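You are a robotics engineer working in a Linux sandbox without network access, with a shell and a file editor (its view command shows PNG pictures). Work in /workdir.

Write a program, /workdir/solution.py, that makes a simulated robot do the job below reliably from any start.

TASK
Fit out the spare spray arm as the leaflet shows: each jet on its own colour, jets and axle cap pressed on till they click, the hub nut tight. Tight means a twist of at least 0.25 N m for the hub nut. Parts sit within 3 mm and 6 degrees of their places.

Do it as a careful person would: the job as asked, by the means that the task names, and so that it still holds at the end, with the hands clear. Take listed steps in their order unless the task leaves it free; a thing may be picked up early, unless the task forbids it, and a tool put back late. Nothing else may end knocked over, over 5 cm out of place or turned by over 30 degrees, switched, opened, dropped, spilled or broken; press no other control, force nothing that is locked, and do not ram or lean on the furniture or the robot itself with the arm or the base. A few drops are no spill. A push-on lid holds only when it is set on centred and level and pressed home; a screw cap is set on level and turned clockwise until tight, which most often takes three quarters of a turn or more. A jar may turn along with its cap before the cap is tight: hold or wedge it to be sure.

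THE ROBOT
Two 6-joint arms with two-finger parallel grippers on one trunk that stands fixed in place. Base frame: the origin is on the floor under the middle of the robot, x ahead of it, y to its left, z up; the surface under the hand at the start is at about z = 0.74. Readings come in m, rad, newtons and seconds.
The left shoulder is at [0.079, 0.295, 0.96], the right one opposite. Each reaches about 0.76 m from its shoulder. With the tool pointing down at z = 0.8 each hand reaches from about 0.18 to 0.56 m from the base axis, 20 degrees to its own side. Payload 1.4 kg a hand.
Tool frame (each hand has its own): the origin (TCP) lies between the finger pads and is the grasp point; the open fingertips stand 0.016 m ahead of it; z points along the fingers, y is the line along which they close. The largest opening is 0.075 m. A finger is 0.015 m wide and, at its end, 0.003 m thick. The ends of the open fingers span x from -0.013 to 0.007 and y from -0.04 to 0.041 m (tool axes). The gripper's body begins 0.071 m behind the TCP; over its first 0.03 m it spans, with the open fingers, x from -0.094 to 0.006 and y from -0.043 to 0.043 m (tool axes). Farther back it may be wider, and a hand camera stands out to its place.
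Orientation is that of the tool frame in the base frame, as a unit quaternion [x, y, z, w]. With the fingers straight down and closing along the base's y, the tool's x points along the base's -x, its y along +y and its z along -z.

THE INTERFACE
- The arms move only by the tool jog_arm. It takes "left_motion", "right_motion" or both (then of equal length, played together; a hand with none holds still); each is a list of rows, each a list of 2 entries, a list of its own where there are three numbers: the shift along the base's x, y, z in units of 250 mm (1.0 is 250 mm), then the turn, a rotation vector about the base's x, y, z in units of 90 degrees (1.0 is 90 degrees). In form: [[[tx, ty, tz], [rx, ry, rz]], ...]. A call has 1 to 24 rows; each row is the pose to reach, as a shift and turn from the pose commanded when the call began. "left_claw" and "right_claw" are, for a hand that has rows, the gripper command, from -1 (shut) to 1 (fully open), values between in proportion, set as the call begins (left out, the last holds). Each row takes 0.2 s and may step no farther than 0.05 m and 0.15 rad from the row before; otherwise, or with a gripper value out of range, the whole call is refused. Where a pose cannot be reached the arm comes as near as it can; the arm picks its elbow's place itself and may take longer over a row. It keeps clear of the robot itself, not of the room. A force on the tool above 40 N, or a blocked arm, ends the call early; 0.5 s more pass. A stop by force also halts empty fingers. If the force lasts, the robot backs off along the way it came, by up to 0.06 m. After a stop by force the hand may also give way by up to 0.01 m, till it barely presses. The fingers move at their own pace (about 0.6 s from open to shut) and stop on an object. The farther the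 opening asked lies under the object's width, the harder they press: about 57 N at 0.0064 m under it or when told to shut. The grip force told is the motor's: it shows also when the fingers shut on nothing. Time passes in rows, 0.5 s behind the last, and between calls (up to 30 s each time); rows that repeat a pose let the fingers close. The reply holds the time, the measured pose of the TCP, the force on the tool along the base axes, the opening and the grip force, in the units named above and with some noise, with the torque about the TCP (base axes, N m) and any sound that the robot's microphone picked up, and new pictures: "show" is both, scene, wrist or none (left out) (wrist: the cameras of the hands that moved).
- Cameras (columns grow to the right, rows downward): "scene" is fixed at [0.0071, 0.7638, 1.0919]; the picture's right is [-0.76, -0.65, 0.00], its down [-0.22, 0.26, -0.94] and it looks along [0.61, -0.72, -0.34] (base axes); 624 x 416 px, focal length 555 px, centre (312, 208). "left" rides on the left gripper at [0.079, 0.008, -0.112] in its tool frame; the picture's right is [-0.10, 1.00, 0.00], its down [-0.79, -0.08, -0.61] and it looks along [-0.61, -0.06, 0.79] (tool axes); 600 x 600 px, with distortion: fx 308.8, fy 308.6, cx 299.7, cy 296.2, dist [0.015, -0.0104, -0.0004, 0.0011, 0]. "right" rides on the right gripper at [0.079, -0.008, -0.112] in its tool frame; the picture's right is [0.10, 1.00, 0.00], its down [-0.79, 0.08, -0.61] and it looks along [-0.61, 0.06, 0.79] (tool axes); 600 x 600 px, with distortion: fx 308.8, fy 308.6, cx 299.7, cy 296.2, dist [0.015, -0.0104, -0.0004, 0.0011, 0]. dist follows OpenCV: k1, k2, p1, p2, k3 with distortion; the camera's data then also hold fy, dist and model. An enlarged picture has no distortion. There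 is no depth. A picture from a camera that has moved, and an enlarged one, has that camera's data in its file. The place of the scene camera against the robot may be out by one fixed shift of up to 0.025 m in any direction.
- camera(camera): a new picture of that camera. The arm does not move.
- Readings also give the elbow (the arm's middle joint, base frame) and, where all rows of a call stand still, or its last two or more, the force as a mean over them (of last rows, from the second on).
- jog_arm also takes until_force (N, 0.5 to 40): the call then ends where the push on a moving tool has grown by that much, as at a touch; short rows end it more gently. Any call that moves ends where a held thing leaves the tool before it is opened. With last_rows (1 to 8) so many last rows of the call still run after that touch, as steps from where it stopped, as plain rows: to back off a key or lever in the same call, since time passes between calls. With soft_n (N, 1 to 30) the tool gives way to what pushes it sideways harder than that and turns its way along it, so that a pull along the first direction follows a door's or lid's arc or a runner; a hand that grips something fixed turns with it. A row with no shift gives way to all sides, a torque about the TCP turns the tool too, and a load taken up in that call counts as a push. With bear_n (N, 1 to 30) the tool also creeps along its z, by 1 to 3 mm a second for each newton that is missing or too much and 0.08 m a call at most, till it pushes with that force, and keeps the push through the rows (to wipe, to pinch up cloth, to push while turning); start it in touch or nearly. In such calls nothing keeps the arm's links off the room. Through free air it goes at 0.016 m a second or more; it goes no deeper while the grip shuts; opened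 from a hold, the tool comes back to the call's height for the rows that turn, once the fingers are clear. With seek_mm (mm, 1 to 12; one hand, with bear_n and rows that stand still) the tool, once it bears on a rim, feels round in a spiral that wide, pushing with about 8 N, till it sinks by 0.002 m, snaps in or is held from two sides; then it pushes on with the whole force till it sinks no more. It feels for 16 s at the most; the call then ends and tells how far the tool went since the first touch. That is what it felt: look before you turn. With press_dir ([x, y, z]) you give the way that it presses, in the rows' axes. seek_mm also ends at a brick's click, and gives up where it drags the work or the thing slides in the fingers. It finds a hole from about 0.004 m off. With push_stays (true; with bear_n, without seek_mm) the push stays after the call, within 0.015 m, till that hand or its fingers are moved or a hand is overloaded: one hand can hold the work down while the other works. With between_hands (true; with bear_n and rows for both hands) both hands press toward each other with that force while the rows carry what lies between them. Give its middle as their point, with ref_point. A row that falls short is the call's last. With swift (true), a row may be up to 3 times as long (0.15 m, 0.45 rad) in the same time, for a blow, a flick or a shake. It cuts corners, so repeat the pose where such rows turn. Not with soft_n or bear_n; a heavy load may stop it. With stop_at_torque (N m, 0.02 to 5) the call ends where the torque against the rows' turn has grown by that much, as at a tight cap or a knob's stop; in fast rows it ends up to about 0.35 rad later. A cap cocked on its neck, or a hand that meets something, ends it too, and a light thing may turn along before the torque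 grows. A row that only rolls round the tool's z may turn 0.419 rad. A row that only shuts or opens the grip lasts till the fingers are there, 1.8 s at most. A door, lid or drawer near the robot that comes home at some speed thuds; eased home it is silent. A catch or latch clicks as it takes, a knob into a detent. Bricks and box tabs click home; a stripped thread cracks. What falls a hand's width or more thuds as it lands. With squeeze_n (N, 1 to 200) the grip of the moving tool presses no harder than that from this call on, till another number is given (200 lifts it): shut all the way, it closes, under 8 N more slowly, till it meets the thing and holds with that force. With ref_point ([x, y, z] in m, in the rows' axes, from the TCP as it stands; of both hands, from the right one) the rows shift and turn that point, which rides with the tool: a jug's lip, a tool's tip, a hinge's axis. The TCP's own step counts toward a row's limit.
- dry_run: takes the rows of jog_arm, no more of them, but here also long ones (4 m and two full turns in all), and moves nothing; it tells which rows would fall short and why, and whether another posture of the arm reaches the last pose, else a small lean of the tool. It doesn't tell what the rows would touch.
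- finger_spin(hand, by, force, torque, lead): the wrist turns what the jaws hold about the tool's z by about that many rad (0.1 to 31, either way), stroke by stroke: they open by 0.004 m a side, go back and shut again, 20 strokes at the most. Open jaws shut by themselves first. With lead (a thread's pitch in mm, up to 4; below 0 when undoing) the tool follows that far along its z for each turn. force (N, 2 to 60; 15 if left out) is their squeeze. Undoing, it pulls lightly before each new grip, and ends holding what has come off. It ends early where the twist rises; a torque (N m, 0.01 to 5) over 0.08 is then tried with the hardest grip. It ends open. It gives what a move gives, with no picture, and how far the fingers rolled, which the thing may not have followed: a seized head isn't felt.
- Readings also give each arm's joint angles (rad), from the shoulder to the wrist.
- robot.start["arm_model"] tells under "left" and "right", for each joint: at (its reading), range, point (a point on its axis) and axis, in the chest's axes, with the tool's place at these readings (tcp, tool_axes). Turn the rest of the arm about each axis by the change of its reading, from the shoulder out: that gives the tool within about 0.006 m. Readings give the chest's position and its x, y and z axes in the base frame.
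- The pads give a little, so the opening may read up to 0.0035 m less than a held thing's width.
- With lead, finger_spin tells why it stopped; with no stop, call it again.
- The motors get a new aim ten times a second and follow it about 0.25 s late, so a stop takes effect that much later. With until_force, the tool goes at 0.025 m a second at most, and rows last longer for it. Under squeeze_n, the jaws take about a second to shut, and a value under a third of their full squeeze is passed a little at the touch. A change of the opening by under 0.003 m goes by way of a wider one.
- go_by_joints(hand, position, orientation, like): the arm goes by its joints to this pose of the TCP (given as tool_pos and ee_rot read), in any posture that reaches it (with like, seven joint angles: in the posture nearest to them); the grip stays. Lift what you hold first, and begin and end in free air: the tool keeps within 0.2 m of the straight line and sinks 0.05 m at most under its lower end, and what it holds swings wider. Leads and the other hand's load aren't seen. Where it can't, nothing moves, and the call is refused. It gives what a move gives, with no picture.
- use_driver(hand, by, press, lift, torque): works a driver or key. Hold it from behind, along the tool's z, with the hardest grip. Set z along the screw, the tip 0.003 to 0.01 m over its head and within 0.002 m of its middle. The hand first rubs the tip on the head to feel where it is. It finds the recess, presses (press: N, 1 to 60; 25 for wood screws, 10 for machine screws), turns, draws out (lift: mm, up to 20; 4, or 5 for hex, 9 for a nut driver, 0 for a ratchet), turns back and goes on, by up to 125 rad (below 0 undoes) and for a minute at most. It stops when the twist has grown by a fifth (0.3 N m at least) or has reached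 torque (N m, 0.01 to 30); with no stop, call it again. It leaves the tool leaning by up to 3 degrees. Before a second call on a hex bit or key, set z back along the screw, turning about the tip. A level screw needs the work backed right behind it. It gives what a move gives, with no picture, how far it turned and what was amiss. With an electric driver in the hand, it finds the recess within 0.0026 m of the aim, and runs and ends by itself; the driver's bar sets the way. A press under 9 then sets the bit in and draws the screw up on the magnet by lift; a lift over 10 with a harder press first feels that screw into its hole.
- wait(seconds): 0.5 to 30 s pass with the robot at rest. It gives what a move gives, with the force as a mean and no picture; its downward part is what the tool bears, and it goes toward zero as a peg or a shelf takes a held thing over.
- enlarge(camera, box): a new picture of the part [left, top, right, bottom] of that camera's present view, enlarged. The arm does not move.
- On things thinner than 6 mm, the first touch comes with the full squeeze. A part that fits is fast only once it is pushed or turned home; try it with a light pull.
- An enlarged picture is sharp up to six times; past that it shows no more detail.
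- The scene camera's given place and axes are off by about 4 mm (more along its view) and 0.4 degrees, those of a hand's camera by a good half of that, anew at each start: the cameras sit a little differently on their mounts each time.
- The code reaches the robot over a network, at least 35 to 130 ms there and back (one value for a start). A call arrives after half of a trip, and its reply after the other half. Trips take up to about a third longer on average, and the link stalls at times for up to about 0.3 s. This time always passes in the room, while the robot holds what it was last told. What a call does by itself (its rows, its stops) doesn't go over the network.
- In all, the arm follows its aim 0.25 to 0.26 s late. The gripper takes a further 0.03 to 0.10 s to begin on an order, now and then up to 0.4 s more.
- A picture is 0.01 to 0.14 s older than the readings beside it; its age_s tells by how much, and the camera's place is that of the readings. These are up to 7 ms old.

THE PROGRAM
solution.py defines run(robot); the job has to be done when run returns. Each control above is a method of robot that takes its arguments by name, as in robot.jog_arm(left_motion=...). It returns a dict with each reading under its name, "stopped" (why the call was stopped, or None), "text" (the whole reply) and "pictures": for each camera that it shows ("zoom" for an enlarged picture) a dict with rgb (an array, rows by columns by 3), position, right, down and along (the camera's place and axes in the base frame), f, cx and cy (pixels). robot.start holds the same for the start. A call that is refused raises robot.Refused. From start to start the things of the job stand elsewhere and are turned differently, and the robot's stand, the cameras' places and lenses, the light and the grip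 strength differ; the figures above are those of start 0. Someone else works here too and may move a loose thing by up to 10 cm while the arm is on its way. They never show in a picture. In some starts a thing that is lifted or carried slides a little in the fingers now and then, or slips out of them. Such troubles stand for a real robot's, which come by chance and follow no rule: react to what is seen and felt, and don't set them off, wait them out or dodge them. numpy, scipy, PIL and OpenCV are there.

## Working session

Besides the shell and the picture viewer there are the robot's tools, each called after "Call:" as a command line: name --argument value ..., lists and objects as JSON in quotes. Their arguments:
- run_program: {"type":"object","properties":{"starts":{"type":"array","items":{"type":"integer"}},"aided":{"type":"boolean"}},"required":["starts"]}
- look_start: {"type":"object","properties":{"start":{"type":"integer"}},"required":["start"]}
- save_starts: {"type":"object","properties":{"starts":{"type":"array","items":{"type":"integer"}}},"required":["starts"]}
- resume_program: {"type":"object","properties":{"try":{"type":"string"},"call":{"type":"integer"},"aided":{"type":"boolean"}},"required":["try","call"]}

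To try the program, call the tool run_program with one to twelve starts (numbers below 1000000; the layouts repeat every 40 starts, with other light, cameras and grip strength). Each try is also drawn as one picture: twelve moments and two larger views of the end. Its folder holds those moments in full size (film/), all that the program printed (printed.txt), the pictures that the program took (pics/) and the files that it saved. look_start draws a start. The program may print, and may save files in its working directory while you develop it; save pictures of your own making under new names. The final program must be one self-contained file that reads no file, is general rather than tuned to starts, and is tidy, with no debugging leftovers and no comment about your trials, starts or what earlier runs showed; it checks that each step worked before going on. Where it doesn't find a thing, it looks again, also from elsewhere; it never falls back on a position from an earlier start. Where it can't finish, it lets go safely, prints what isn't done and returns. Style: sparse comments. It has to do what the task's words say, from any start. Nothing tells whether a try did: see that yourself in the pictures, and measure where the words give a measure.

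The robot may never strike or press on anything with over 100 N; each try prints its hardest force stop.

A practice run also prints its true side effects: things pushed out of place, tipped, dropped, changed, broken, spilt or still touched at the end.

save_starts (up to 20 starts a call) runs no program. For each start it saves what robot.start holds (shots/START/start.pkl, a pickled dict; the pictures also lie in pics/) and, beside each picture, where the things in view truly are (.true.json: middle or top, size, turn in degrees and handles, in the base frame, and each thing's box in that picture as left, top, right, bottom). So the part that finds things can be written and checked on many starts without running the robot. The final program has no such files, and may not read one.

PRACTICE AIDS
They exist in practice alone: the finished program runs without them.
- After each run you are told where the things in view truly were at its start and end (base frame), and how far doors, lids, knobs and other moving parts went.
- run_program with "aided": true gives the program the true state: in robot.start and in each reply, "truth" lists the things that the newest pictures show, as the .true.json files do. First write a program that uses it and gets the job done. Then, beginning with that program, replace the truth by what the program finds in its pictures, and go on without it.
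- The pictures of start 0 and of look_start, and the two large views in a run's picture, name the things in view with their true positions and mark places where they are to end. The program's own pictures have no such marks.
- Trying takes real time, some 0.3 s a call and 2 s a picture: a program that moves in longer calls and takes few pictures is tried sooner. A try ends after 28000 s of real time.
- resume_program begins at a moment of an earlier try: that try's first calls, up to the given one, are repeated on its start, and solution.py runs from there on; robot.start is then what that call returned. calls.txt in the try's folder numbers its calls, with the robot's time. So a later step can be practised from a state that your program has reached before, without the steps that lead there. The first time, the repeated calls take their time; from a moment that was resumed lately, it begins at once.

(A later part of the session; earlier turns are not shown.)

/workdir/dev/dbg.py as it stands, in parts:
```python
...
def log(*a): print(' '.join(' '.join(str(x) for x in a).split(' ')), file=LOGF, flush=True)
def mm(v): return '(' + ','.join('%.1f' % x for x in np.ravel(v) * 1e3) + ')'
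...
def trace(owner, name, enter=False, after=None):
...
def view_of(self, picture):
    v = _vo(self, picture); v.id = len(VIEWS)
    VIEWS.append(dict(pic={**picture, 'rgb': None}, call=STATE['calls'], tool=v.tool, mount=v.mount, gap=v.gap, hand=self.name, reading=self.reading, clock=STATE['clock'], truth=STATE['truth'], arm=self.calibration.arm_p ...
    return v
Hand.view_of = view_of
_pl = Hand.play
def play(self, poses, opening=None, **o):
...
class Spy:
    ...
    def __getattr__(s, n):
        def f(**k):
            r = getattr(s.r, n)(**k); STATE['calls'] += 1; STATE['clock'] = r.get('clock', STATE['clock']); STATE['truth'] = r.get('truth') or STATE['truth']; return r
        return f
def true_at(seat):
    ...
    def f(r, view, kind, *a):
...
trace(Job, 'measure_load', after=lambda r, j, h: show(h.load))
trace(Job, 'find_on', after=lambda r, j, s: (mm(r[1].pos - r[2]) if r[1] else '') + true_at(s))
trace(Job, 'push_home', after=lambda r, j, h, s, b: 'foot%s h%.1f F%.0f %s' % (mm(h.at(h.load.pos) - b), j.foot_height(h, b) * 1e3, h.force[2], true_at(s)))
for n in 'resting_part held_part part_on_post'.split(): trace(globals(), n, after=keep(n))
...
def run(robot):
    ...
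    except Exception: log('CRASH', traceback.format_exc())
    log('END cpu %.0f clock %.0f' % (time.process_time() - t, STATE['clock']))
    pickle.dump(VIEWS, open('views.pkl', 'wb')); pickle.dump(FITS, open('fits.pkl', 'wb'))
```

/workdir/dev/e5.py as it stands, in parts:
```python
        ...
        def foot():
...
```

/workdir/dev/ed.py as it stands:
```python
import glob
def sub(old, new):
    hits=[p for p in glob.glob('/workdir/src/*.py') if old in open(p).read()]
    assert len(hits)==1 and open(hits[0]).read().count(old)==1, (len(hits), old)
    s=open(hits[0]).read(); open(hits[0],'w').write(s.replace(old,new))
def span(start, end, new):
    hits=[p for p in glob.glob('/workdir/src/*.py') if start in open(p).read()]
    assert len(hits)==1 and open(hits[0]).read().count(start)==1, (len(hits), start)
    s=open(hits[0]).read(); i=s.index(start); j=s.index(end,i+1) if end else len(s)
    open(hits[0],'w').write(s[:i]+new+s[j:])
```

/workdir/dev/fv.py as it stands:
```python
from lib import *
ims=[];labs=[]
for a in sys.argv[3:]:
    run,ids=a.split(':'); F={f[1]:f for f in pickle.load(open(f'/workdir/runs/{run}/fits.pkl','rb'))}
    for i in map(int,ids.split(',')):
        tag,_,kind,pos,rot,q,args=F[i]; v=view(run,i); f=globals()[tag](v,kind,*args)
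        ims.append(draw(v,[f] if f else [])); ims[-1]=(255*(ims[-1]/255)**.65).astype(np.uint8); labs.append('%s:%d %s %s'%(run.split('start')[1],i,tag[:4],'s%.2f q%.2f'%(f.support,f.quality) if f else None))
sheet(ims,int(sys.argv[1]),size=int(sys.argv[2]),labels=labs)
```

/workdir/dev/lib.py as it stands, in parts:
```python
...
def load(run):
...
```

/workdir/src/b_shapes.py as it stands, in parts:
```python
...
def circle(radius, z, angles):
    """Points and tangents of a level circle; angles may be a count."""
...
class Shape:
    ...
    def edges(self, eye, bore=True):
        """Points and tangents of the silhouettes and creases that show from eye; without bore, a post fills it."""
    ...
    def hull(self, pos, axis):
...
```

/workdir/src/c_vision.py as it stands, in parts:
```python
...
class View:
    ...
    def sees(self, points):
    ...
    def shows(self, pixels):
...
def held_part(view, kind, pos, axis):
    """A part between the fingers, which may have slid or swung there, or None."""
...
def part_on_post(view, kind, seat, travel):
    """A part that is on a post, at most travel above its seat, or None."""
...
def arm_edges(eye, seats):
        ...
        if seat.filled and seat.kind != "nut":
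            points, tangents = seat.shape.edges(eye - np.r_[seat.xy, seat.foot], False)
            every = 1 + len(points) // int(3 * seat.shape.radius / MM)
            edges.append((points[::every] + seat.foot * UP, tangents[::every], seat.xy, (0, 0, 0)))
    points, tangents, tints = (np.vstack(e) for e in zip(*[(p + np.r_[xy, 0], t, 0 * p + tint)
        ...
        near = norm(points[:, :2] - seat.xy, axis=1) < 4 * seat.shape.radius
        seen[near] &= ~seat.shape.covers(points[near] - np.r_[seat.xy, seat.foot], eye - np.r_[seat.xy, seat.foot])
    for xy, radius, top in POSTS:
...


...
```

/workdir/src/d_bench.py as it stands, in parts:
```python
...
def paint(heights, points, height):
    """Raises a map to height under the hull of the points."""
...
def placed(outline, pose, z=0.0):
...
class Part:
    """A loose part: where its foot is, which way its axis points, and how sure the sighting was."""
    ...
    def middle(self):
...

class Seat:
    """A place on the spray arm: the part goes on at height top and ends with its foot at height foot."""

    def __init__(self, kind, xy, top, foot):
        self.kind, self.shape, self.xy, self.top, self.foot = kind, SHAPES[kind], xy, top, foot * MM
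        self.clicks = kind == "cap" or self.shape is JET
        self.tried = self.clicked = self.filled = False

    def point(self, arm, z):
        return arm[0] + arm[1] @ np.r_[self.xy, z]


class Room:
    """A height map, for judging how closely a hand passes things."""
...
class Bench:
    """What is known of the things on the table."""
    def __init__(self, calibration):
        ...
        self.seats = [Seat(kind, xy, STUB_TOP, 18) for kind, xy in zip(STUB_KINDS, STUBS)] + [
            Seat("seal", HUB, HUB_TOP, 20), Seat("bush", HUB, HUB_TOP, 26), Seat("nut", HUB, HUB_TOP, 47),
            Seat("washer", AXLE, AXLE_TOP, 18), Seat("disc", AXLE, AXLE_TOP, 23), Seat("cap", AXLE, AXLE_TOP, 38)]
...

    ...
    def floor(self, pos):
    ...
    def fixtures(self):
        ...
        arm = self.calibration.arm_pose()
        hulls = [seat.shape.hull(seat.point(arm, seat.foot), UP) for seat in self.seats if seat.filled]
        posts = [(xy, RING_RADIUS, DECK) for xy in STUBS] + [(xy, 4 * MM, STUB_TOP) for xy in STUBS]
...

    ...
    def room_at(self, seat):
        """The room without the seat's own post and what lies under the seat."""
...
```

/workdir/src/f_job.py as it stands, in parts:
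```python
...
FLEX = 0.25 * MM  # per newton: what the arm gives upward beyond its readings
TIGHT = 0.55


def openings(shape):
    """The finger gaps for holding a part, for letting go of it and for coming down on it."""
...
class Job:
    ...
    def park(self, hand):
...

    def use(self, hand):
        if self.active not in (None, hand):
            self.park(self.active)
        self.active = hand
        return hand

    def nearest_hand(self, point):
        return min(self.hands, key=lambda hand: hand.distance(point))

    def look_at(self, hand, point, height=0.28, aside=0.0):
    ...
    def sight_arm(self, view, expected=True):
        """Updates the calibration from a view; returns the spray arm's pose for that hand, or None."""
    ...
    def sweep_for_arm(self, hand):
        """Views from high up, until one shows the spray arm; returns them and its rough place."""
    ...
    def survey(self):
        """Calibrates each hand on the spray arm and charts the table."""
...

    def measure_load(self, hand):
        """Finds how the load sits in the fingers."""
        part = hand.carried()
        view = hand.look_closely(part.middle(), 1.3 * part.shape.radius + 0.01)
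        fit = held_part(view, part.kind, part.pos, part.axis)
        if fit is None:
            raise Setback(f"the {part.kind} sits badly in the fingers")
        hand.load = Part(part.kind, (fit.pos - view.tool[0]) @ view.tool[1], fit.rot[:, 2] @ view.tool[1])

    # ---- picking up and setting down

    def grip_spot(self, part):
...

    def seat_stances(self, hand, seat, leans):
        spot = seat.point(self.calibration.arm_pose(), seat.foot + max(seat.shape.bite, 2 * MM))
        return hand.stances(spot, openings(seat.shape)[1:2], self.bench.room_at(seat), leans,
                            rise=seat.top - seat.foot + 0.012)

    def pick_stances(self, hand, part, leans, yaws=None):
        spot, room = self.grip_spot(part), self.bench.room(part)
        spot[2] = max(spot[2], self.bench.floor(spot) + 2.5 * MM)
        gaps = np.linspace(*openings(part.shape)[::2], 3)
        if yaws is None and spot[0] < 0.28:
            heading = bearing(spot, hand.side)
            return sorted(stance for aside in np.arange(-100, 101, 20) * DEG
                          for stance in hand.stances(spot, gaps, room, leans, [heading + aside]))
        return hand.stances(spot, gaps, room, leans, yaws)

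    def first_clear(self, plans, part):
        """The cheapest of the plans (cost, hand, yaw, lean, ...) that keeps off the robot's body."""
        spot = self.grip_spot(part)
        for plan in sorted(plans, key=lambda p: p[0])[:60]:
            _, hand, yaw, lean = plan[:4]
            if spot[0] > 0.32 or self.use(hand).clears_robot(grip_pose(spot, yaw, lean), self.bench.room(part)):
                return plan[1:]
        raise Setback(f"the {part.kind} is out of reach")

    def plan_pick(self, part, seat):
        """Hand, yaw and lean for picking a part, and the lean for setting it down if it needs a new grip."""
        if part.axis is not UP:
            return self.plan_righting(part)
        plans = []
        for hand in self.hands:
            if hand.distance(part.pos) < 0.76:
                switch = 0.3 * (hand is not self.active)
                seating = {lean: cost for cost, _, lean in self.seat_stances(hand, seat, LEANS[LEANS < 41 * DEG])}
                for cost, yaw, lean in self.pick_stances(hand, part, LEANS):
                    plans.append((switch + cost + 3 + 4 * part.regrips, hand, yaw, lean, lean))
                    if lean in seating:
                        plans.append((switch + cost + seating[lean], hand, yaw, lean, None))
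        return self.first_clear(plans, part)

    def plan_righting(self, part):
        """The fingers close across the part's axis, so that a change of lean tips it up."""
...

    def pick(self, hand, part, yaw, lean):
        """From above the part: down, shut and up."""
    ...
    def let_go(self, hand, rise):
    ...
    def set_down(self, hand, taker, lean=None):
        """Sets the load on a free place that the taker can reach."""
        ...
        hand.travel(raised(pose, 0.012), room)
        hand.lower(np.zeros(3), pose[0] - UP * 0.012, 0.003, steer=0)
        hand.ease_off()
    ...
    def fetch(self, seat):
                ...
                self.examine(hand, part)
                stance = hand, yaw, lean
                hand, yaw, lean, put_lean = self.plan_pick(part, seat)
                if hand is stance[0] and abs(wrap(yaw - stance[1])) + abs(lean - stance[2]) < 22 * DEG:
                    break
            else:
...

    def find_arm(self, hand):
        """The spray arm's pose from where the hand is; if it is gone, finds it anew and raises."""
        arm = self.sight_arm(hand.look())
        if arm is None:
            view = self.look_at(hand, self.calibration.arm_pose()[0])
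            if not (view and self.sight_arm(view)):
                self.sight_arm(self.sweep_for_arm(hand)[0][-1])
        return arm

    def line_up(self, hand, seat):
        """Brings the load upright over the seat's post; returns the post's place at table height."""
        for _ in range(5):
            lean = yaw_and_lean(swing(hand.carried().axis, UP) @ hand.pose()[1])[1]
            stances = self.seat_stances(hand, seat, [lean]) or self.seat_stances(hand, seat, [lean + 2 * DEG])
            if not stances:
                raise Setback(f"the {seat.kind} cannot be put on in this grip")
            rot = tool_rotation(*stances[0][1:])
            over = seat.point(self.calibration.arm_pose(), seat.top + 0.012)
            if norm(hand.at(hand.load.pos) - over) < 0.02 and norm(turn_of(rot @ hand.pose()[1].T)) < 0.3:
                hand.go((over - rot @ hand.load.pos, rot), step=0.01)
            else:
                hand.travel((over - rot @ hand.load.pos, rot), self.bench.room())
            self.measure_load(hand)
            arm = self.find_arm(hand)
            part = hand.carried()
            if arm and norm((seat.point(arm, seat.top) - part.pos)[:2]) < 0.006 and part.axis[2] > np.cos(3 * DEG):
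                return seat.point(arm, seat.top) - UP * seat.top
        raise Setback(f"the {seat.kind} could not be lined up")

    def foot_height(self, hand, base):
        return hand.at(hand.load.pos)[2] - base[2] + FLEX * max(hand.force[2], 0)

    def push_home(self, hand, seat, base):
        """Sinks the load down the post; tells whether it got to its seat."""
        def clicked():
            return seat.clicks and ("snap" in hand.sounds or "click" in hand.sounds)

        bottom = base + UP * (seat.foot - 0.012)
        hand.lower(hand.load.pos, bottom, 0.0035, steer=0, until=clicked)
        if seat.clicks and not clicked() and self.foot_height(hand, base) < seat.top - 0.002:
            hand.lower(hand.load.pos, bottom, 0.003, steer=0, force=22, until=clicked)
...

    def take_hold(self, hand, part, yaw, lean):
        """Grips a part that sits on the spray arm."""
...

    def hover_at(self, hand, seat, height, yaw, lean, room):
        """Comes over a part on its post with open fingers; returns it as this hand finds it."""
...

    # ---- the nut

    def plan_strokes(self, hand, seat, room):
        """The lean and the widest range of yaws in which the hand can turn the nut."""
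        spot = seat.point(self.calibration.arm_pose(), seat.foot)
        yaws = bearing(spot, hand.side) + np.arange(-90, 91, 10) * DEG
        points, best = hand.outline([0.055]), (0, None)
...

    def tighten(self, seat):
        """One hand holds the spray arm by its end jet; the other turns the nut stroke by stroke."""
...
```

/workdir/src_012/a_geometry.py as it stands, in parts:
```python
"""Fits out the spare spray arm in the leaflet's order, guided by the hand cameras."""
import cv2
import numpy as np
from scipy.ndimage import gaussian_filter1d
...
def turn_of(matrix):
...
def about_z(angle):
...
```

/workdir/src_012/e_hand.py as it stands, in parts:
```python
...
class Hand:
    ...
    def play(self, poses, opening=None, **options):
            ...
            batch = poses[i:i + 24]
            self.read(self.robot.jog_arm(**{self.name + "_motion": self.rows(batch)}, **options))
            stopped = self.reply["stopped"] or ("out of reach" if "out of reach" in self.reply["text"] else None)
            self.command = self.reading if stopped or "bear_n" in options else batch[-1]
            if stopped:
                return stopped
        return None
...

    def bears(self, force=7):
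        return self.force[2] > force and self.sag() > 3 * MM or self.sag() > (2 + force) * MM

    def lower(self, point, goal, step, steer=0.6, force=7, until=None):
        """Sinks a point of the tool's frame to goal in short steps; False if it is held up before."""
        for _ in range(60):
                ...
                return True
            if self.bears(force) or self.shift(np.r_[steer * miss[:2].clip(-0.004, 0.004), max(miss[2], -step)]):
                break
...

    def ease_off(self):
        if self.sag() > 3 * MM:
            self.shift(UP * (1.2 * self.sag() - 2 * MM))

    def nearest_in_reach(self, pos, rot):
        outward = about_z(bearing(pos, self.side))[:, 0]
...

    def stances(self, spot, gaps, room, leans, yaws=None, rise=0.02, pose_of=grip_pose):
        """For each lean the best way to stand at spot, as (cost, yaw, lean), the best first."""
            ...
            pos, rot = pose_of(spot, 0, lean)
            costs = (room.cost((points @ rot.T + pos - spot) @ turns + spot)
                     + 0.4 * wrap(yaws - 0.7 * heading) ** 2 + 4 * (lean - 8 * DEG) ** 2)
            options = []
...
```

View /tmp/s2.png

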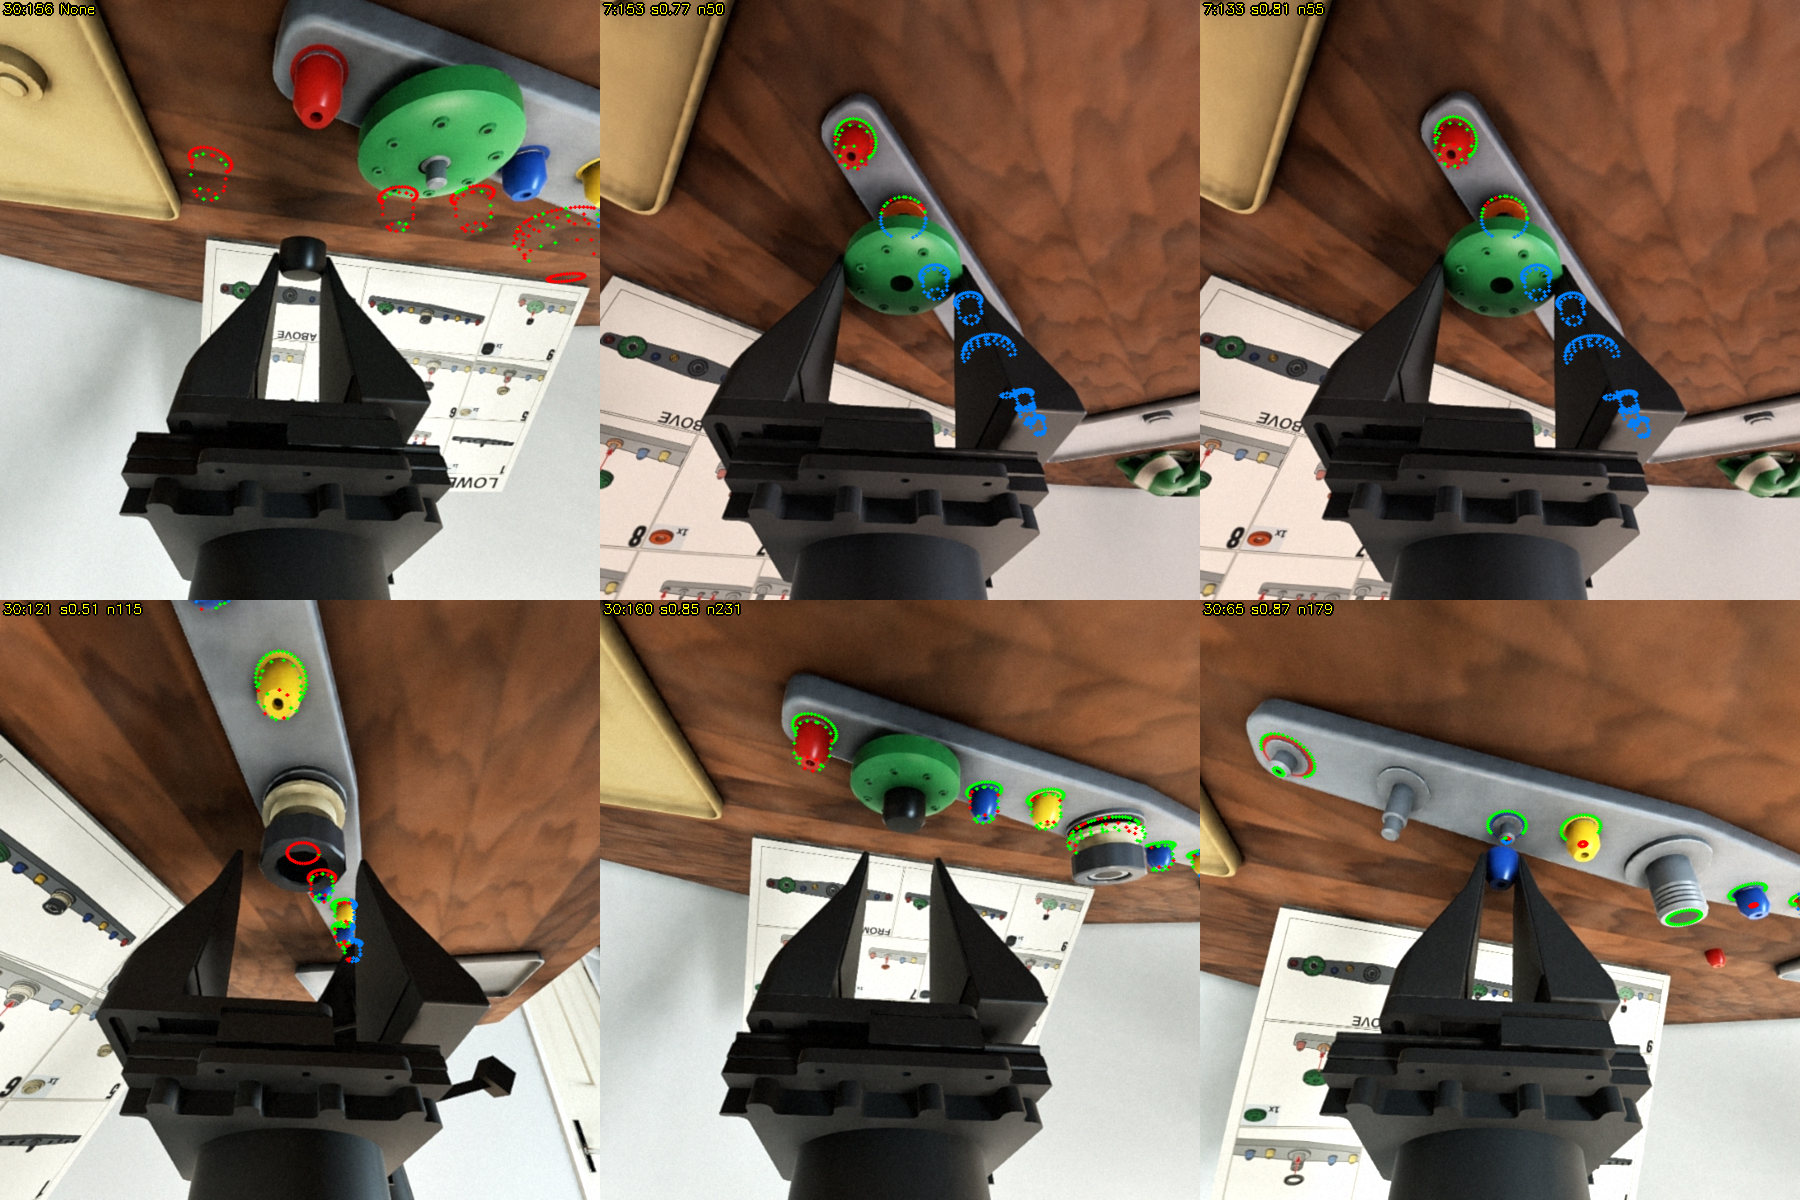

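View /tmp/s.png

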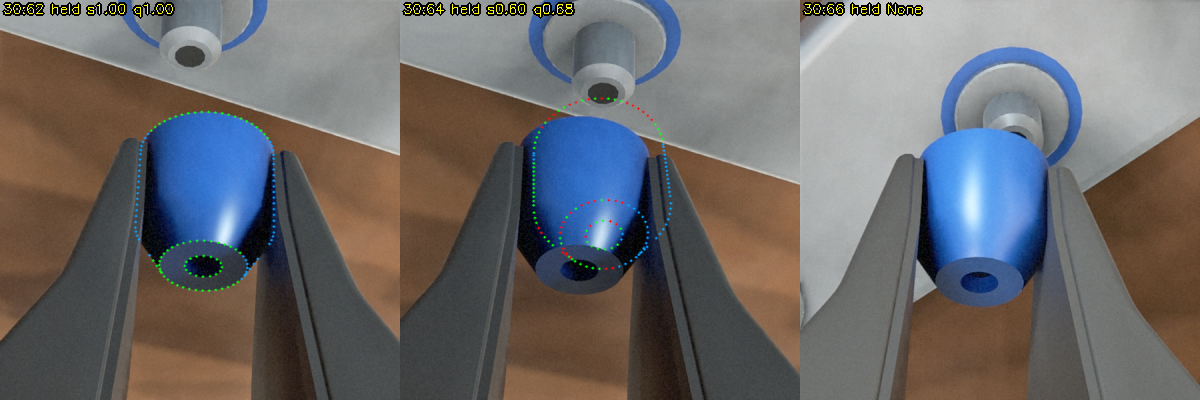

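```bash
cd /workdir/dev && python3 - <<'EOF'
from ed import *
span('class Seat:', '    def point(self, arm, z):', '''class Seat:
    """A place on the spray arm. A part's foot goes on at height top, slides to stop and ends at foot."""

    def __init__(self, kind, xy, top, foot, thread=0):
        self.kind, self.shape, self.xy, self.top = kind, SHAPES[kind], xy, top
        self.foot, self.stop = foot * MM, (foot + thread) * MM
        self.level = self.stop
        self.clicks = kind == "cap" or self.shape is JET
        self.tried = self.clicked = self.filled = self.done = False

''')
sub('''Seat("nut", HUB, HUB_TOP, 47),''','''Seat("nut", HUB, HUB_TOP, 38, 9),''')
sub('''hull(seat.point(arm, seat.foot), UP) for seat''','''hull(seat.point(arm, seat.level), UP) for seat''')
sub('''edges(eye - np.r_[seat.xy, seat.foot], False)''','''edges(eye - np.r_[seat.xy, seat.level], False)''')
sub('''points[::every] + seat.foot * UP''','''points[::every] + seat.level * UP''')
sub('''points[near] - np.r_[seat.xy, seat.foot], eye - np.r_[seat.xy, seat.foot])''','''points[near] - np.r_[seat.xy, seat.level], eye - np.r_[seat.xy, seat.level])''')

# hand
sub('''            self.read(self.robot.jog_arm(**{self.name + "_motion": self.rows(batch)}, **options))
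''','''            try:
                self.read(self.robot.jog_arm(**{self.name + "_motion": self.rows(batch)}, **options))
            except self.robot.Refused as refusal:
                raise Setback(f"a move was refused: {refusal}") from refusal
''')
span('    def bears(self', '    def lower(', '''    def bears(self, force=7):
        push, sag = self.force[2], self.sag() / MM
        return push > force and sag > 3 or push > force + 5 and sag > 1.5 or sag > force + 2

''')
span('    def ease_off(self', '    def nearest_in_reach(', '''    def ease_off(self):
        if self.sag() > 3 * MM or self.bears():
            self.shift(self.reading[0] - self.command[0] + UP * (0.2 * self.sag() - 1.5 * MM))

''')
sub('''    def stances(self, spot, gaps, room, leans, yaws=None, rise=0.02, pose_of=grip_pose):''','''    def stances(self, spot, gaps, room, leans, yaws=None, rise=0.02, pose_of=grip_pose, drawback=np.zeros_like):''')
sub('''@ turns + spot)
                     + 0.4''','''@ turns + spot) + drawback(yaws)
                     + 0.4''')

# job
span('    def use(self, hand):', '    def nearest_hand(', '''    def use(self, hand):
        """Only one hand is over the table at a time."""
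        if self.active not in (None, hand):
            self.park(self.active)
        self.active = hand
        return hand

''')
span('    def measure_load(', '    # ---- picking up', '''    def measure_load(self, hand):
        """Finds how the load sits in the fingers."""
        hand.load = Part(hand.load.kind, hand.load.pos * [1, 0, 1], unit(hand.load.axis * [1, 0, 1]))
        part = hand.carried()
        view = hand.look_closely(part.middle(), 1.3 * part.shape.radius + 0.01)
        fit = held_part(view, part.kind, part.pos, part.axis)
        if fit is None:
            raise Setback(f"the {part.kind} sits badly in the fingers")
        hand.load = Part(part.kind, (fit.pos - view.tool[0]) @ view.tool[1], fit.rot[:, 2] @ view.tool[1])

''')
span('    def seat_stances(', '    def plan_righting(', '''    def seat_stances(self, hand, seat, leans):
        arm = self.calibration.arm_pose()
        spot = seat.point(arm, seat.stop + max(seat.shape.bite, 2 * MM))
        others = (placed(np.vstack([STUBS, HUB]), arm) - spot)[:, :2]
        others = unit(others[(norm(others, axis=1) > 0.01) & (norm(others, axis=1) < 0.17)])

        def blindness(yaws):
            """The gripper hides from its camera what lies beyond it."""
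            return 0.3 * np.clip(3 - (others @ [np.cos(yaws), np.sin(yaws)] < 0.45).sum(0), 0, 3)

        return hand.stances(spot, openings(seat.shape)[1:2], self.bench.room_at(seat), leans,
                            rise=seat.top - seat.stop + 0.012, drawback=blindness)

    def pick_stances(self, hand, part, leans, yaws=None):
        spot, room = self.grip_spot(part), self.bench.room(part)
        spot[2] = max(spot[2], self.bench.floor(spot) + 2.5 * MM)
        gaps = np.linspace(*openings(part.shape)[::2], 3)
        if yaws is None and spot[0] < 0.3:
            heading, across = bearing(spot, hand.side), 4 * (hand.distance(spot) > 0.4)
            return sorted((cost + across, yaw, lean) for aside in np.arange(-100, 101, 20) * DEG
                          for cost, yaw, lean in hand.stances(spot, gaps, room, leans, [heading + aside]))
        return hand.stances(spot, gaps, room, leans, yaws)

    def first_clear(self, plans, part):
        """The cheapest of the plans (cost, hand, yaw, lean, ...) that keeps off the robot's body."""
        spot, room = self.grip_spot(part), self.bench.room(part)
        plans = [(cost + extra, margin, *plan) for cost, *plan in plans for margin, extra in ((0.015, 0), (0.003, 2))]
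        for _, margin, hand, yaw, lean, put_lean in sorted(plans, key=lambda p: p[0])[:250]:
            if spot[0] < 0.32:
                if hand is not self.active:
                    self.use(None)
                if not hand.clears_robot(grip_pose(spot - margin * unit(spot * [1, 1, 0]), yaw, lean), room):
                    continue
            return hand, yaw, lean, put_lean
        raise Setback(f"the {part.kind} is out of reach")

    def plan_pick(self, part, seat, stance=None):
        """Hand, yaw and lean for picking a part, and the lean for setting it down if it needs a new grip."""
        plans = []
        for hand in self.hands:
            if hand.distance(part.pos) < 0.76:
                for cost, yaw, lean, put_lean in (self.carryings(hand, part, seat) if part.axis is UP
                                                  else self.rightings(hand, part)):
                    if stance:
                        cost += 1.5 * (hand is not stance[0]) + 0.5 * min(1, abs(wrap(yaw - stance[1])) + abs(lean - stance[2]))
                    plans.append((cost + 0.3 * (hand is not self.active), hand, yaw, lean, put_lean))
        return self.first_clear(plans, part)

    def carryings(self, hand, part, seat):
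        """Ways to take an upright part to its seat, or else to a place in between."""
        seating = {lean: cost for cost, _, lean in self.seat_stances(hand, seat, LEANS[LEANS < 41 * DEG])}
        for cost, yaw, lean in self.pick_stances(hand, part, LEANS):
            if seating.get(lean, np.inf) < 3 + 4 * part.regrips:
                yield cost + seating[lean], yaw, lean, None
            else:
                yield cost + 3 + 4 * part.regrips, yaw, lean, lean

''')
span('    def plan_righting(', '    def pick(self', '''    def rightings(self, hand, part):
        """Ways to grip a toppled part across its axis, so that a change of lean tips it up."""
        tilt, heading = angle_between(part.axis, UP), np.arctan2(part.axis[1], part.axis[0])
        for way, limit in (1, 50 * DEG), (-1, -40 * DEG):
            yaws = None if tilt > 165 * DEG else [heading + (way < 0) * np.pi]
            for cost, yaw, lean in self.pick_stances(hand, part, np.r_[np.r_[-40, -35, -30] * DEG, LEANS], yaws):
                change = min(tilt, way * (limit - lean))
                if tilt - change < 0.75 * np.arctan2(2 * part.shape.radius, part.shape.height):
                    cost += 4 * (tilt - change)
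                elif tilt > 140 * DEG:
                    cost += 10 * (tilt - change)
                else:
                    cost, change = cost + 10, 0
                yield cost, yaw, lean, lean + way * change

''')
sub('''                stance = hand, yaw, lean
                hand, yaw, lean, put_lean = self.plan_pick(part, seat)
                if hand is stance[0] and abs(wrap(yaw - stance[1])) + abs(lean - stance[2]) < 22 * DEG:
''','''                hand, yaw, lean, put_lean = self.plan_pick(part, seat, (hand, yaw, lean))
                if hand is self.active and norm(turn_of(tool_rotation(yaw, lean) @ hand.pose()[1].T)) < 13 * DEG:
''')
span('    def find_arm(self', '    def take_hold(', '''    def find_arm(self, hand):
        """Looks for the spray arm from farther off."""
        view = self.look_at(hand, self.calibration.arm_pose()[0] + [0, 0.05 * hand.side, 0], 0.24)
        if not (view and self.sight_arm(view)):
            self.sight_arm(self.sweep_for_arm(hand)[0][-1])

    def line_up(self, hand, seat):
        """Brings the load upright over the seat's post; returns the post's place at table height."""
        looked_round = False
        for _ in range(6):
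            lean = yaw_and_lean(swing(hand.carried().axis, UP) @ hand.pose()[1])[1]
            stances = self.seat_stances(hand, seat, [lean]) or self.seat_stances(hand, seat, [lean + 2 * DEG])
            if not stances:
                raise Setback(f"the {seat.kind} cannot be put on in this grip")
            rot = tool_rotation(*stances[0][1:])
            over = seat.point(self.calibration.arm_pose(), seat.top + 0.012)
            if norm(hand.at(hand.load.pos) - over) < 0.02 and norm(turn_of(rot @ hand.pose()[1].T)) < 0.3:
                hand.go((over - rot @ hand.load.pos, rot), step=0.01)
            else:
                hand.travel((over - rot @ hand.load.pos, rot), self.bench.room())
            self.measure_load(hand)
            arm = self.sight_arm(hand.look()) or looked_round and self.calibration.arm_pose()
            part, looked_round = hand.carried(), not arm
            if not arm:
                self.find_arm(hand)
            elif norm((seat.point(arm, seat.top) - part.pos)[:2]) < 0.006 and part.axis[2] > np.cos(3 * DEG):
                return seat.point(arm, seat.top) - UP * seat.top
        raise Setback(f"the {seat.kind} could not be lined up")

    def foot_height(self, hand, base):
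        return hand.at(hand.load.pos)[2] - base[2] + FLEX * max(hand.force[2], 0)

    def push_home(self, hand, seat, base):
        """Sinks the load down the post and leaves it there; if it is held up, lifts it off and returns False."""
        def clicked():
            return seat.clicks and ("snap" in hand.sounds or "click" in hand.sounds)

        bottom = base + UP * (seat.stop - 0.012)
        hand.lower(hand.load.pos, bottom, 0.003, until=clicked)
        if seat.clicks and not clicked() and self.foot_height(hand, base) < seat.top - 0.002:
            hand.lower(hand.load.pos, bottom, 0.003, force=22, until=clicked)
        hand.check_load()
        seat.clicked = clicked()
        if seat.clicked:
            hand.lower(hand.load.pos, bottom, 0.002)
        elif not -0.007 < self.foot_height(hand, base) - seat.stop < min(0.006, (seat.top - seat.stop) / 2):
            hand.ease_off()
            hand.shift(UP * (seat.top + 0.008 - self.foot_height(hand, base)), step=0.005)
            return False
        self.let_go(hand, seat.top - seat.stop + 0.025)
        seat.filled, seat.level = True, seat.stop
        return True

    def put_on(self, hand, seat):
        for aim in np.array([(0, 0, 0), (0, 0, 0), (1.2, 0, 0), (-1.2, 0, 0), (0, 1.2, 0), (0, -1.2, 0)]) * MM:
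            base = self.line_up(hand, seat) + about_z(yaw_and_lean(hand.pose()[1])[0]) @ aim
            hand.sounds, seat.tried = "", True
            hand.lower(hand.load.pos, base + UP * (seat.top + 0.001), 0.002)
            if self.push_home(hand, seat, base):
                return
        raise Setback(f"the {seat.kind} would not go on")

    def height_on(self, hand, seat, arm):
        """How high the foot of the part on the seat's post is, or None if none shows."""
        view = hand.look_closely(seat.point(arm, (seat.foot + seat.top + seat.shape.height) / 2), seat.shape.radius + 0.022)
        fit = part_on_post(view, seat.kind, seat.point(arm, seat.foot), seat.top - seat.foot)
        return fit and fit.pos[2] - seat.point(arm, 0)[2]

    def inspect(self, seat):
        """The hand that looked at a seat, and the height of the part there or None."""
        hand, misses = self.active, 0
        for aside in None, 0, 30, -30, 0:
            if aside is None:
                view = hand and hand.look()
            else:
                point = seat.point(self.calibration.arm_pose(), 0)
                hand = self.nearest_hand(point)
                view = self.look_at(hand, point, 0.21, aside * DEG)
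            arm = view and self.sight_arm(view)
            if arm and view.sees(seat.point(arm, seat.foot)):
                height = self.height_on(hand, seat, arm)
                misses += not height
                if height or misses > seat.filled and aside is not None:
                    return hand, height
            elif aside == -30:
                self.find_arm(hand)
        raise Setback("the spray arm is not to be seen")

''')
span('    def hover_at(self', '    # ---- the nut', '''    def hover_at(self, hand, seat, yaw, lean, room):
        """Comes over a part on its post with open fingers; returns it as this hand finds it."""
        for _ in range(2):
            over = seat.point(self.calibration.arm_pose(), max(seat.top, seat.level + seat.shape.height) + 0.012)
            hand.travel(grip_pose(over, yaw, lean), room, opening=openings(seat.shape)[2])
            arm = self.sight_arm(hand.look())
            moved = norm((seat.point(arm, 0) - over)[:2]) if arm else np.inf
            if moved < 0.006:
                return Part(seat.kind, seat.point(arm, seat.level))
            if moved > 0.02:
                break
        raise Setback("the spray arm is not where it was")

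    def press_again(self, hand, seat):
        for _, yaw, lean in self.seat_stances(hand, seat, LEANS)[:1]:
            part = self.hover_at(hand, seat, yaw, lean, self.bench.room())
            hand.load, hand.sounds = self.take_hold(hand, part, yaw, lean), ""
            seat.filled = False
            if not self.push_home(hand, seat, part.pos - UP * seat.level):
                self.put_on(hand, seat)

    def fill(self, seat):
        """Works at a seat until its part is seen to be home."""
        trouble, pressed = None, False
        for _ in range(14):
            try:
                hand, height = self.inspect(seat) if seat.tried else (None, None)
                seat.tried = seat.filled = bool(height or seat.clicked)
                if not seat.filled:
                    self.put_on(self.fetch(seat), seat)
                elif seat.clicked or height < seat.stop + 0.003 and (pressed or not seat.clicks):
                    if seat.stop > seat.foot:
                        seat.level = height
                        self.tighten(seat)
                    seat.done, seat.level = True, seat.foot
                    return
                else:
                    pressed, seat.level = True, height
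                    self.press_again(hand, seat)
            except Setback as setback:
                trouble = setback
                self.free_hands()
        raise trouble or Setback(f"the {seat.kind} does not sit right")

    def free_hands(self):
        for hand in self.hands:
            hand.ease_off()
            if hand.holds():
                with suppress(Setback):
                    self.set_down(hand, hand)
            if hand.holds():
                hand.lower(np.zeros(3), hand.pose()[0] - 0.15 * UP, 0.004)
            if hand.load:
                self.lost_at = hand.pose()[0]
                self.let_go(hand, 0.02)

''')
span('    def tighten(self', None, '''    def hold_arm(self, helper):
        """Holds the spray arm down by the jet at the helper's end."""
        arm, end = self.calibration.arm_pose(), self.bench.seats[0 if helper.side > 0 else len(STUBS) - 1]
        heights = self.bench.room_at(end).heights
        paint(heights, arm[0] + circle(0.115, 0, 24)[0], 0.4)
        for _, yaw, lean in self.seat_stances(helper, end, LEANS, Room(heights)):
            self.take_hold(helper, self.hover_at(helper, end, yaw, lean, self.bench.room()), yaw, lean)
            return helper.shift(-UP * 0.002)
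        raise Setback("there is no room to hold the spray arm")

    def tighten(self, seat):
        """One hand holds the spray arm; the other turns the nut."""
        hand = self.nearest_hand(self.calibration.arm_pose()[0])
        helper = self.use(self.hands[hand is self.hands[0]])
        try:
            self.hold_arm(helper)
            heights = self.bench.room_at(seat).heights
            paint(heights, helper.outline([0.02]) @ helper.pose()[1].T + helper.pose()[0], 0.4)
            lean, first, last = self.plan_strokes(hand, seat, Room(heights))
            nut = self.hover_at(hand, seat, first, lean, Room(np.maximum(heights, self.bench.heights())))
            self.turn_nut(hand, seat, nut, lean, first, last)
        finally:
            for each in hand, helper:
                each.glide([each.reading], opening=each.gap + 0.012)
                each.shift(UP * 0.03, step=0.01)
                self.park(each)
            self.active = None

    def turn_nut(self, hand, seat, nut, lean, first, last):
        home, idle = nut.pos, [0.15]
        for _ in range(40):
            self.take_hold(hand, nut, first, lean)
            twist = self.stroke(hand, nut.pos, home, first - last, np.median(idle) + TIGHT)
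            yaw = yaw_and_lean(hand.pose()[1])[0]
            hand.glide([hand.reading], opening=0.056)
            hand.go(*[grip_pose(self.grip_spot(nut) + UP * 0.005, back, lean)
                      for back in np.linspace(yaw, first, 2 + int(abs(first - yaw) / 0.11))])
            arm = self.sight_arm(hand.look()) or self.calibration.arm_pose()
            height = self.height_on(hand, seat, arm)
            if not height:
                raise Setback("the nut is not to be seen on the hub")
            nut, seat.level = Part("nut", seat.point(arm, height)), height
            if twist < np.median(idle) + TIGHT:
                idle.append(np.clip(twist, 0, 0.3))
            elif height < seat.foot + 0.0025:
                return
        raise Setback("the nut does not get tight")

    def stroke(self, hand, centre, home, angle, twist):
        """Turns the gripped nut clockwise, easing it toward home, up to that twist; returns the twist felt."""
        pos, rot = true_pose(*hand.command, hand.side, self.calibration.errors(hand.side))
        drift = np.clip(home - centre, -0.004, 0.004) * [1, 1, 0]

        def turned(by):
            return hand.motor(centre + about_z(-by) @ (pos - centre) + drift * by / angle - UP * 0.002, about_z(-by) @ rot)

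        if hand.glide([turned(by) for by in np.linspace(0, angle, 1 + int(angle / 0.09))[1:]], stop_at_torque=SNUG):
            by = wrap(yaw_and_lean(rot)[0] - yaw_and_lean(hand.pose()[1])[0])
            for by in np.arange(by + 0.03, min(by + 0.4, angle + 0.1), 0.03):
                if hand.play([turned(by)] * 3) or hand.moment[2] >= twist:
                    break
        return hand.moment[2]

    def work(self):
        self.survey()
        for seat in self.bench.seats:
            self.fill(seat)

    def withdraw(self):
        self.free_hands()
        self.use(None)


def run(robot):
    job = Job(robot)
    try:
        job.work()
    except Setback as setback:
        print(f"Not done: {', '.join(seat.kind for seat in job.bench.seats if not seat.done)} ({setback}).")
    try:
        job.withdraw()
    except Setback as setback:
        print(f"The hands may not be clear ({setback}).")
''')
sub('''TIGHT = 0.55
''','''SNUG, TIGHT = 0.38, 0.45  # N m beyond the joints' friction
''')
sub('''import cv2
''','''from contextlib import suppress

import cv2
''')
sub('''    def seat_stances(self, hand, seat, leans):''','''    def seat_stances(self, hand, seat, leans, room=None):''')
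sub('''[1:2], self.bench.room_at(seat), leans,''','''[1:2], room or self.bench.room_at(seat), leans,''')
sub('''spot = seat.point(self.calibration.arm_pose(), seat.foot)
        yaws''','''spot = seat.point(self.calibration.arm_pose(), seat.stop)
        yaws''')
sub('''pose[0] - UP * 0.012, 0.003, steer=0)''','''pose[0] - UP * 0.012, 0.003)''')
sub('''step, steer=0.6, force=7''','''step, force=7''')
sub('''np.r_[steer * miss''','''np.r_[0.6 * miss''')
EOF
python3 - <<'EOF'
p='/workdir/dev/dbg.py'; s=open(p).read()
s=s.replace("trace(Job, 'find_on', after=lambda r, j, s: (mm(r[1].pos - r[2]) if r[1] else '') + true_at(s))","trace(Job, 'height_on', after=lambda r, j, h, s, a: ('h%.1f ' % (r * 1e3) if r else '') + true_at(s))\ntrace(Job, 'stroke')")
s=s.replace("'foot%s h%.1f F%.0f %s' % (mm(h.at(h.load.pos) - b), j.foot_height(h, b) * 1e3, h.force[2], true_at(s)))","true_at(s))\ntrace(Job, 'foot_height', after=lambda r, j, h, b: mm(h.at(h.load.pos) - b))")
s=s.replace("arm=self.calibration.arm_pose()))","arm=self.calibration.arm_pose(), seats=[s.filled and s.level for s in STATE.get('seats', [])], load=self.load and (self.load.kind, self.load.pos, self.load.axis)))")
s=s.replace("_pl = Hand.play","_bi = Bench.__init__\ndef bi(self, c): _bi(self, c); STATE['seats'] = self.seats\nBench.__init__ = bi\n_pl = Hand.play")
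s=s.replace("    log('END cpu","    log('DONE', sum(s.done for s in STATE['seats'])); print('done', sum(s.done for s in STATE['seats']))\n    log('END cpu")
open(p,'w').write(s)
EOF
cd /workdir; cat src/*.py dev/dbg.py > solution.py; cd /tmp && python3 -c "
import sys; sys.path.insert(0,'/workdir'); import solution"; cd /workdir; python3 dev/fv.py 6 300 $(python3 - <<'EOF'
import pickle
for r in '012_start7','012_start8','012_start30':
    F=[f for f in pickle.load(open(f'/workdir/runs/{r}/fits.pkl','rb')) if f[0]=='part_on_post']
    ids=[f[1] for f in F if 'jet' in f[2]][::3]+[f[1] for f in F if f[2] in('washer','cap','disc','seal','bush')]
    print(r+':'+','.join(map(str,ids[:10])))
EOF
)
```

```text
(no output)
```

View /tmp/s.png

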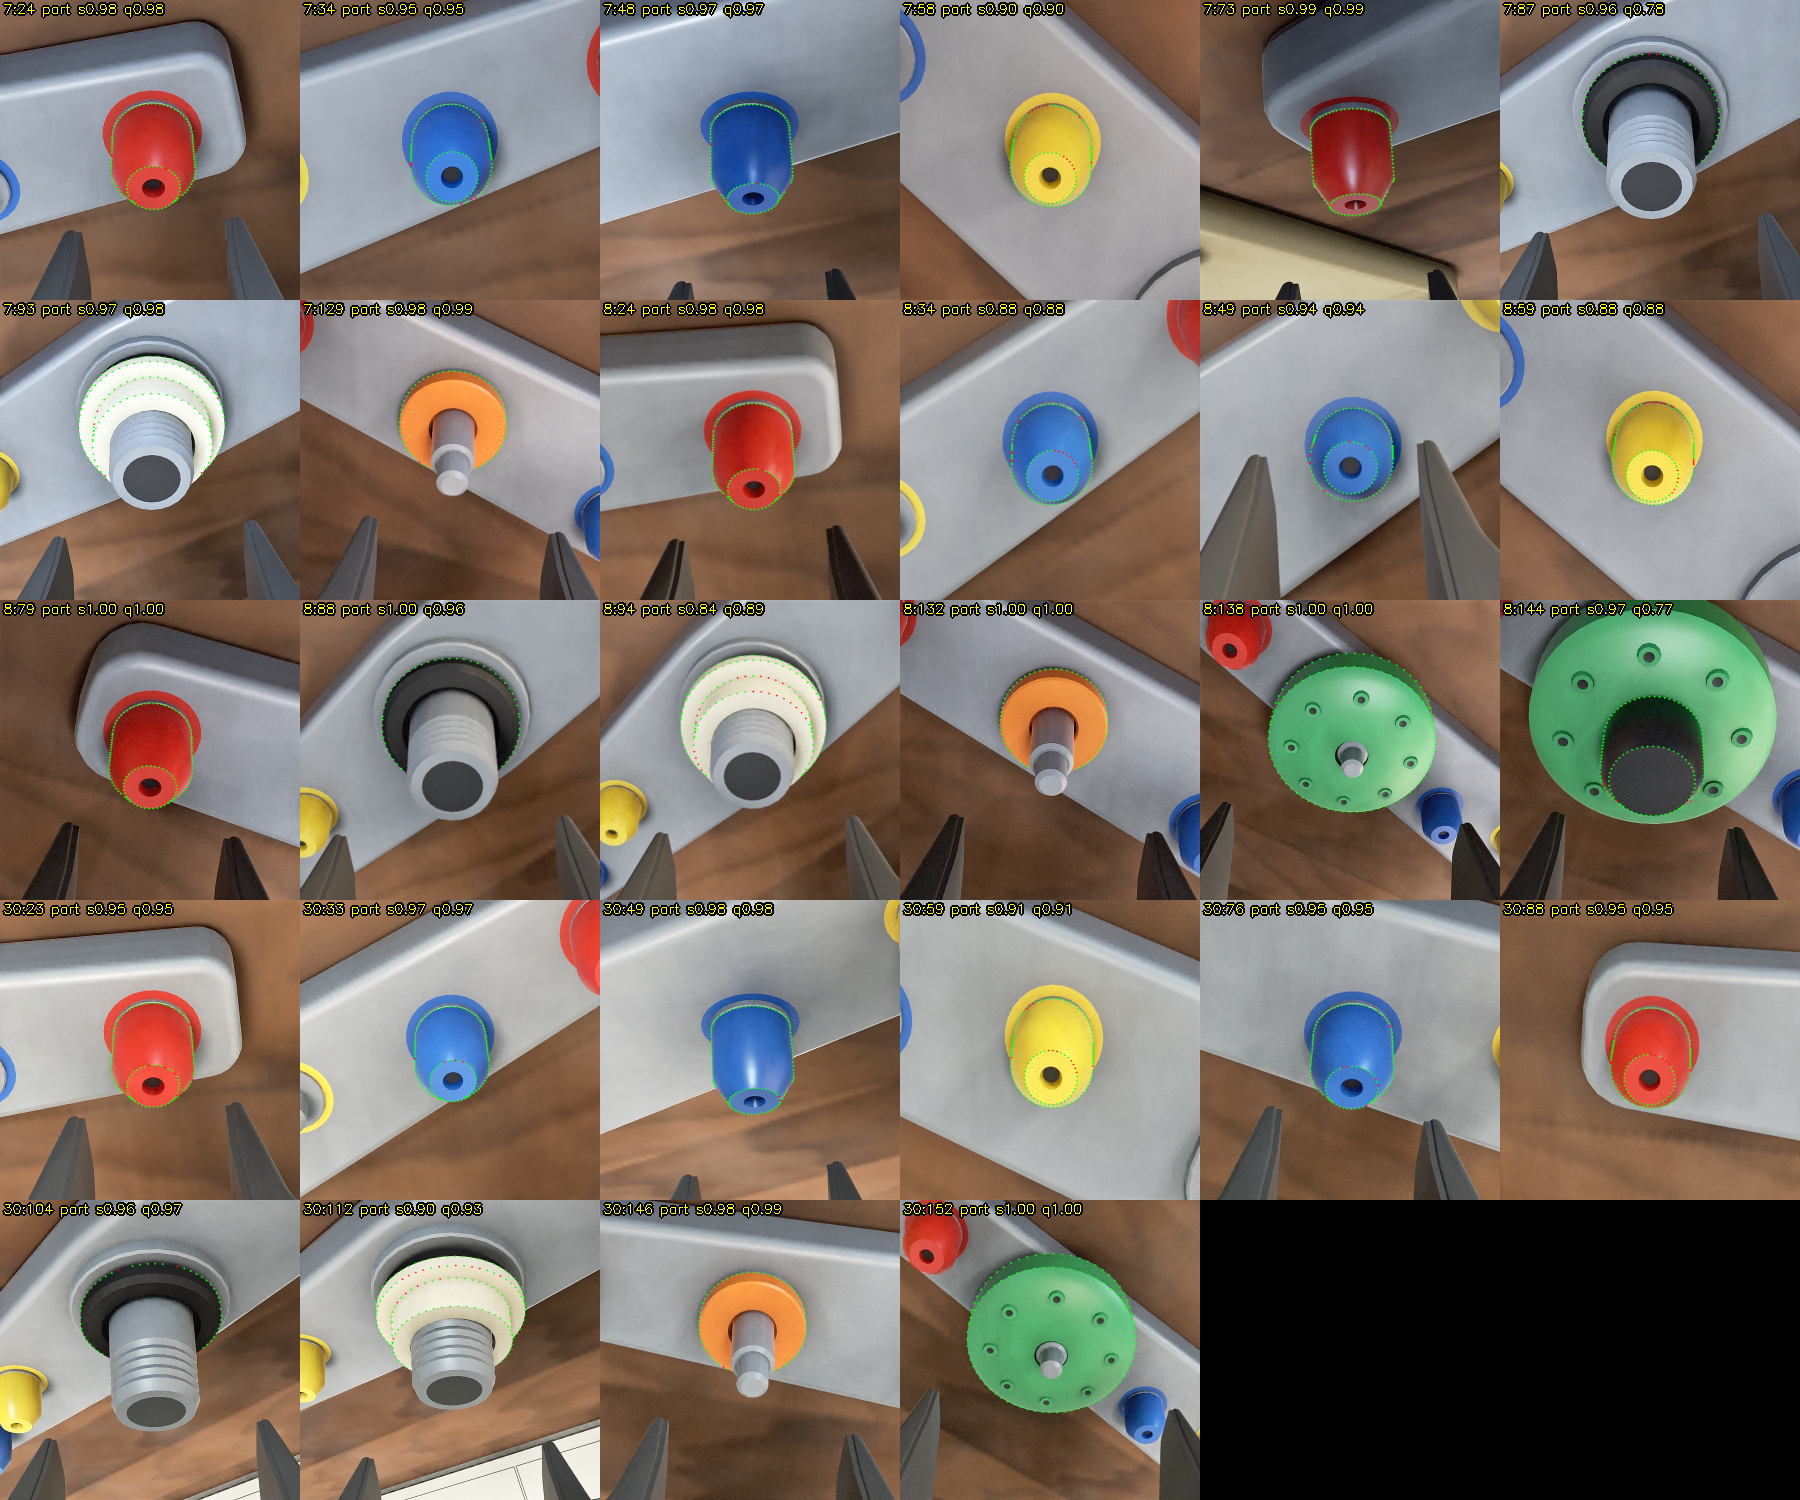

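```bash
cd /workdir && python3 - <<'EOF'
p='/workdir/dev/dbg.py'; s=open(p).read()
s=s.replace("        def f(**k):\n","        def f(**k):\n            if STATE['calls'] > 1700: raise RuntimeError('too long')\n")
open(p,'w').write(s)
EOF
cat > dev/sum.sh <<'EOF'
#!/bin/bash
# sum.sh NNN : one block per start
for d in /workdir/runs/$1_*; do echo "== $(basename $d) $(grep -E '^(DONE|END)' $d/log.txt | tr '\n' ' ') setdowns $(grep -c '>set_down' $d/log.txt) pushfail $(grep -cE 'push_home.*= False' $d/log.txt) again $(grep -c '>press_again' $d/log.txt) noarm $(grep -cE 'sight_arm v[0-9]{2,3} = None' $d/log.txt)"; grep -E '^(SETBACK|CRASH|[A-Za-z]*Error)' $d/log.txt | sed -E 's/SETBACK in //; s/\([-0-9.,]*\)//g' | cut -c1-${3:-140} | head -${2:-5}; done
EOF
chmod +x dev/sum.sh; cat src/*.py dev/dbg.py > solution.py
```

```text
(no output)
```

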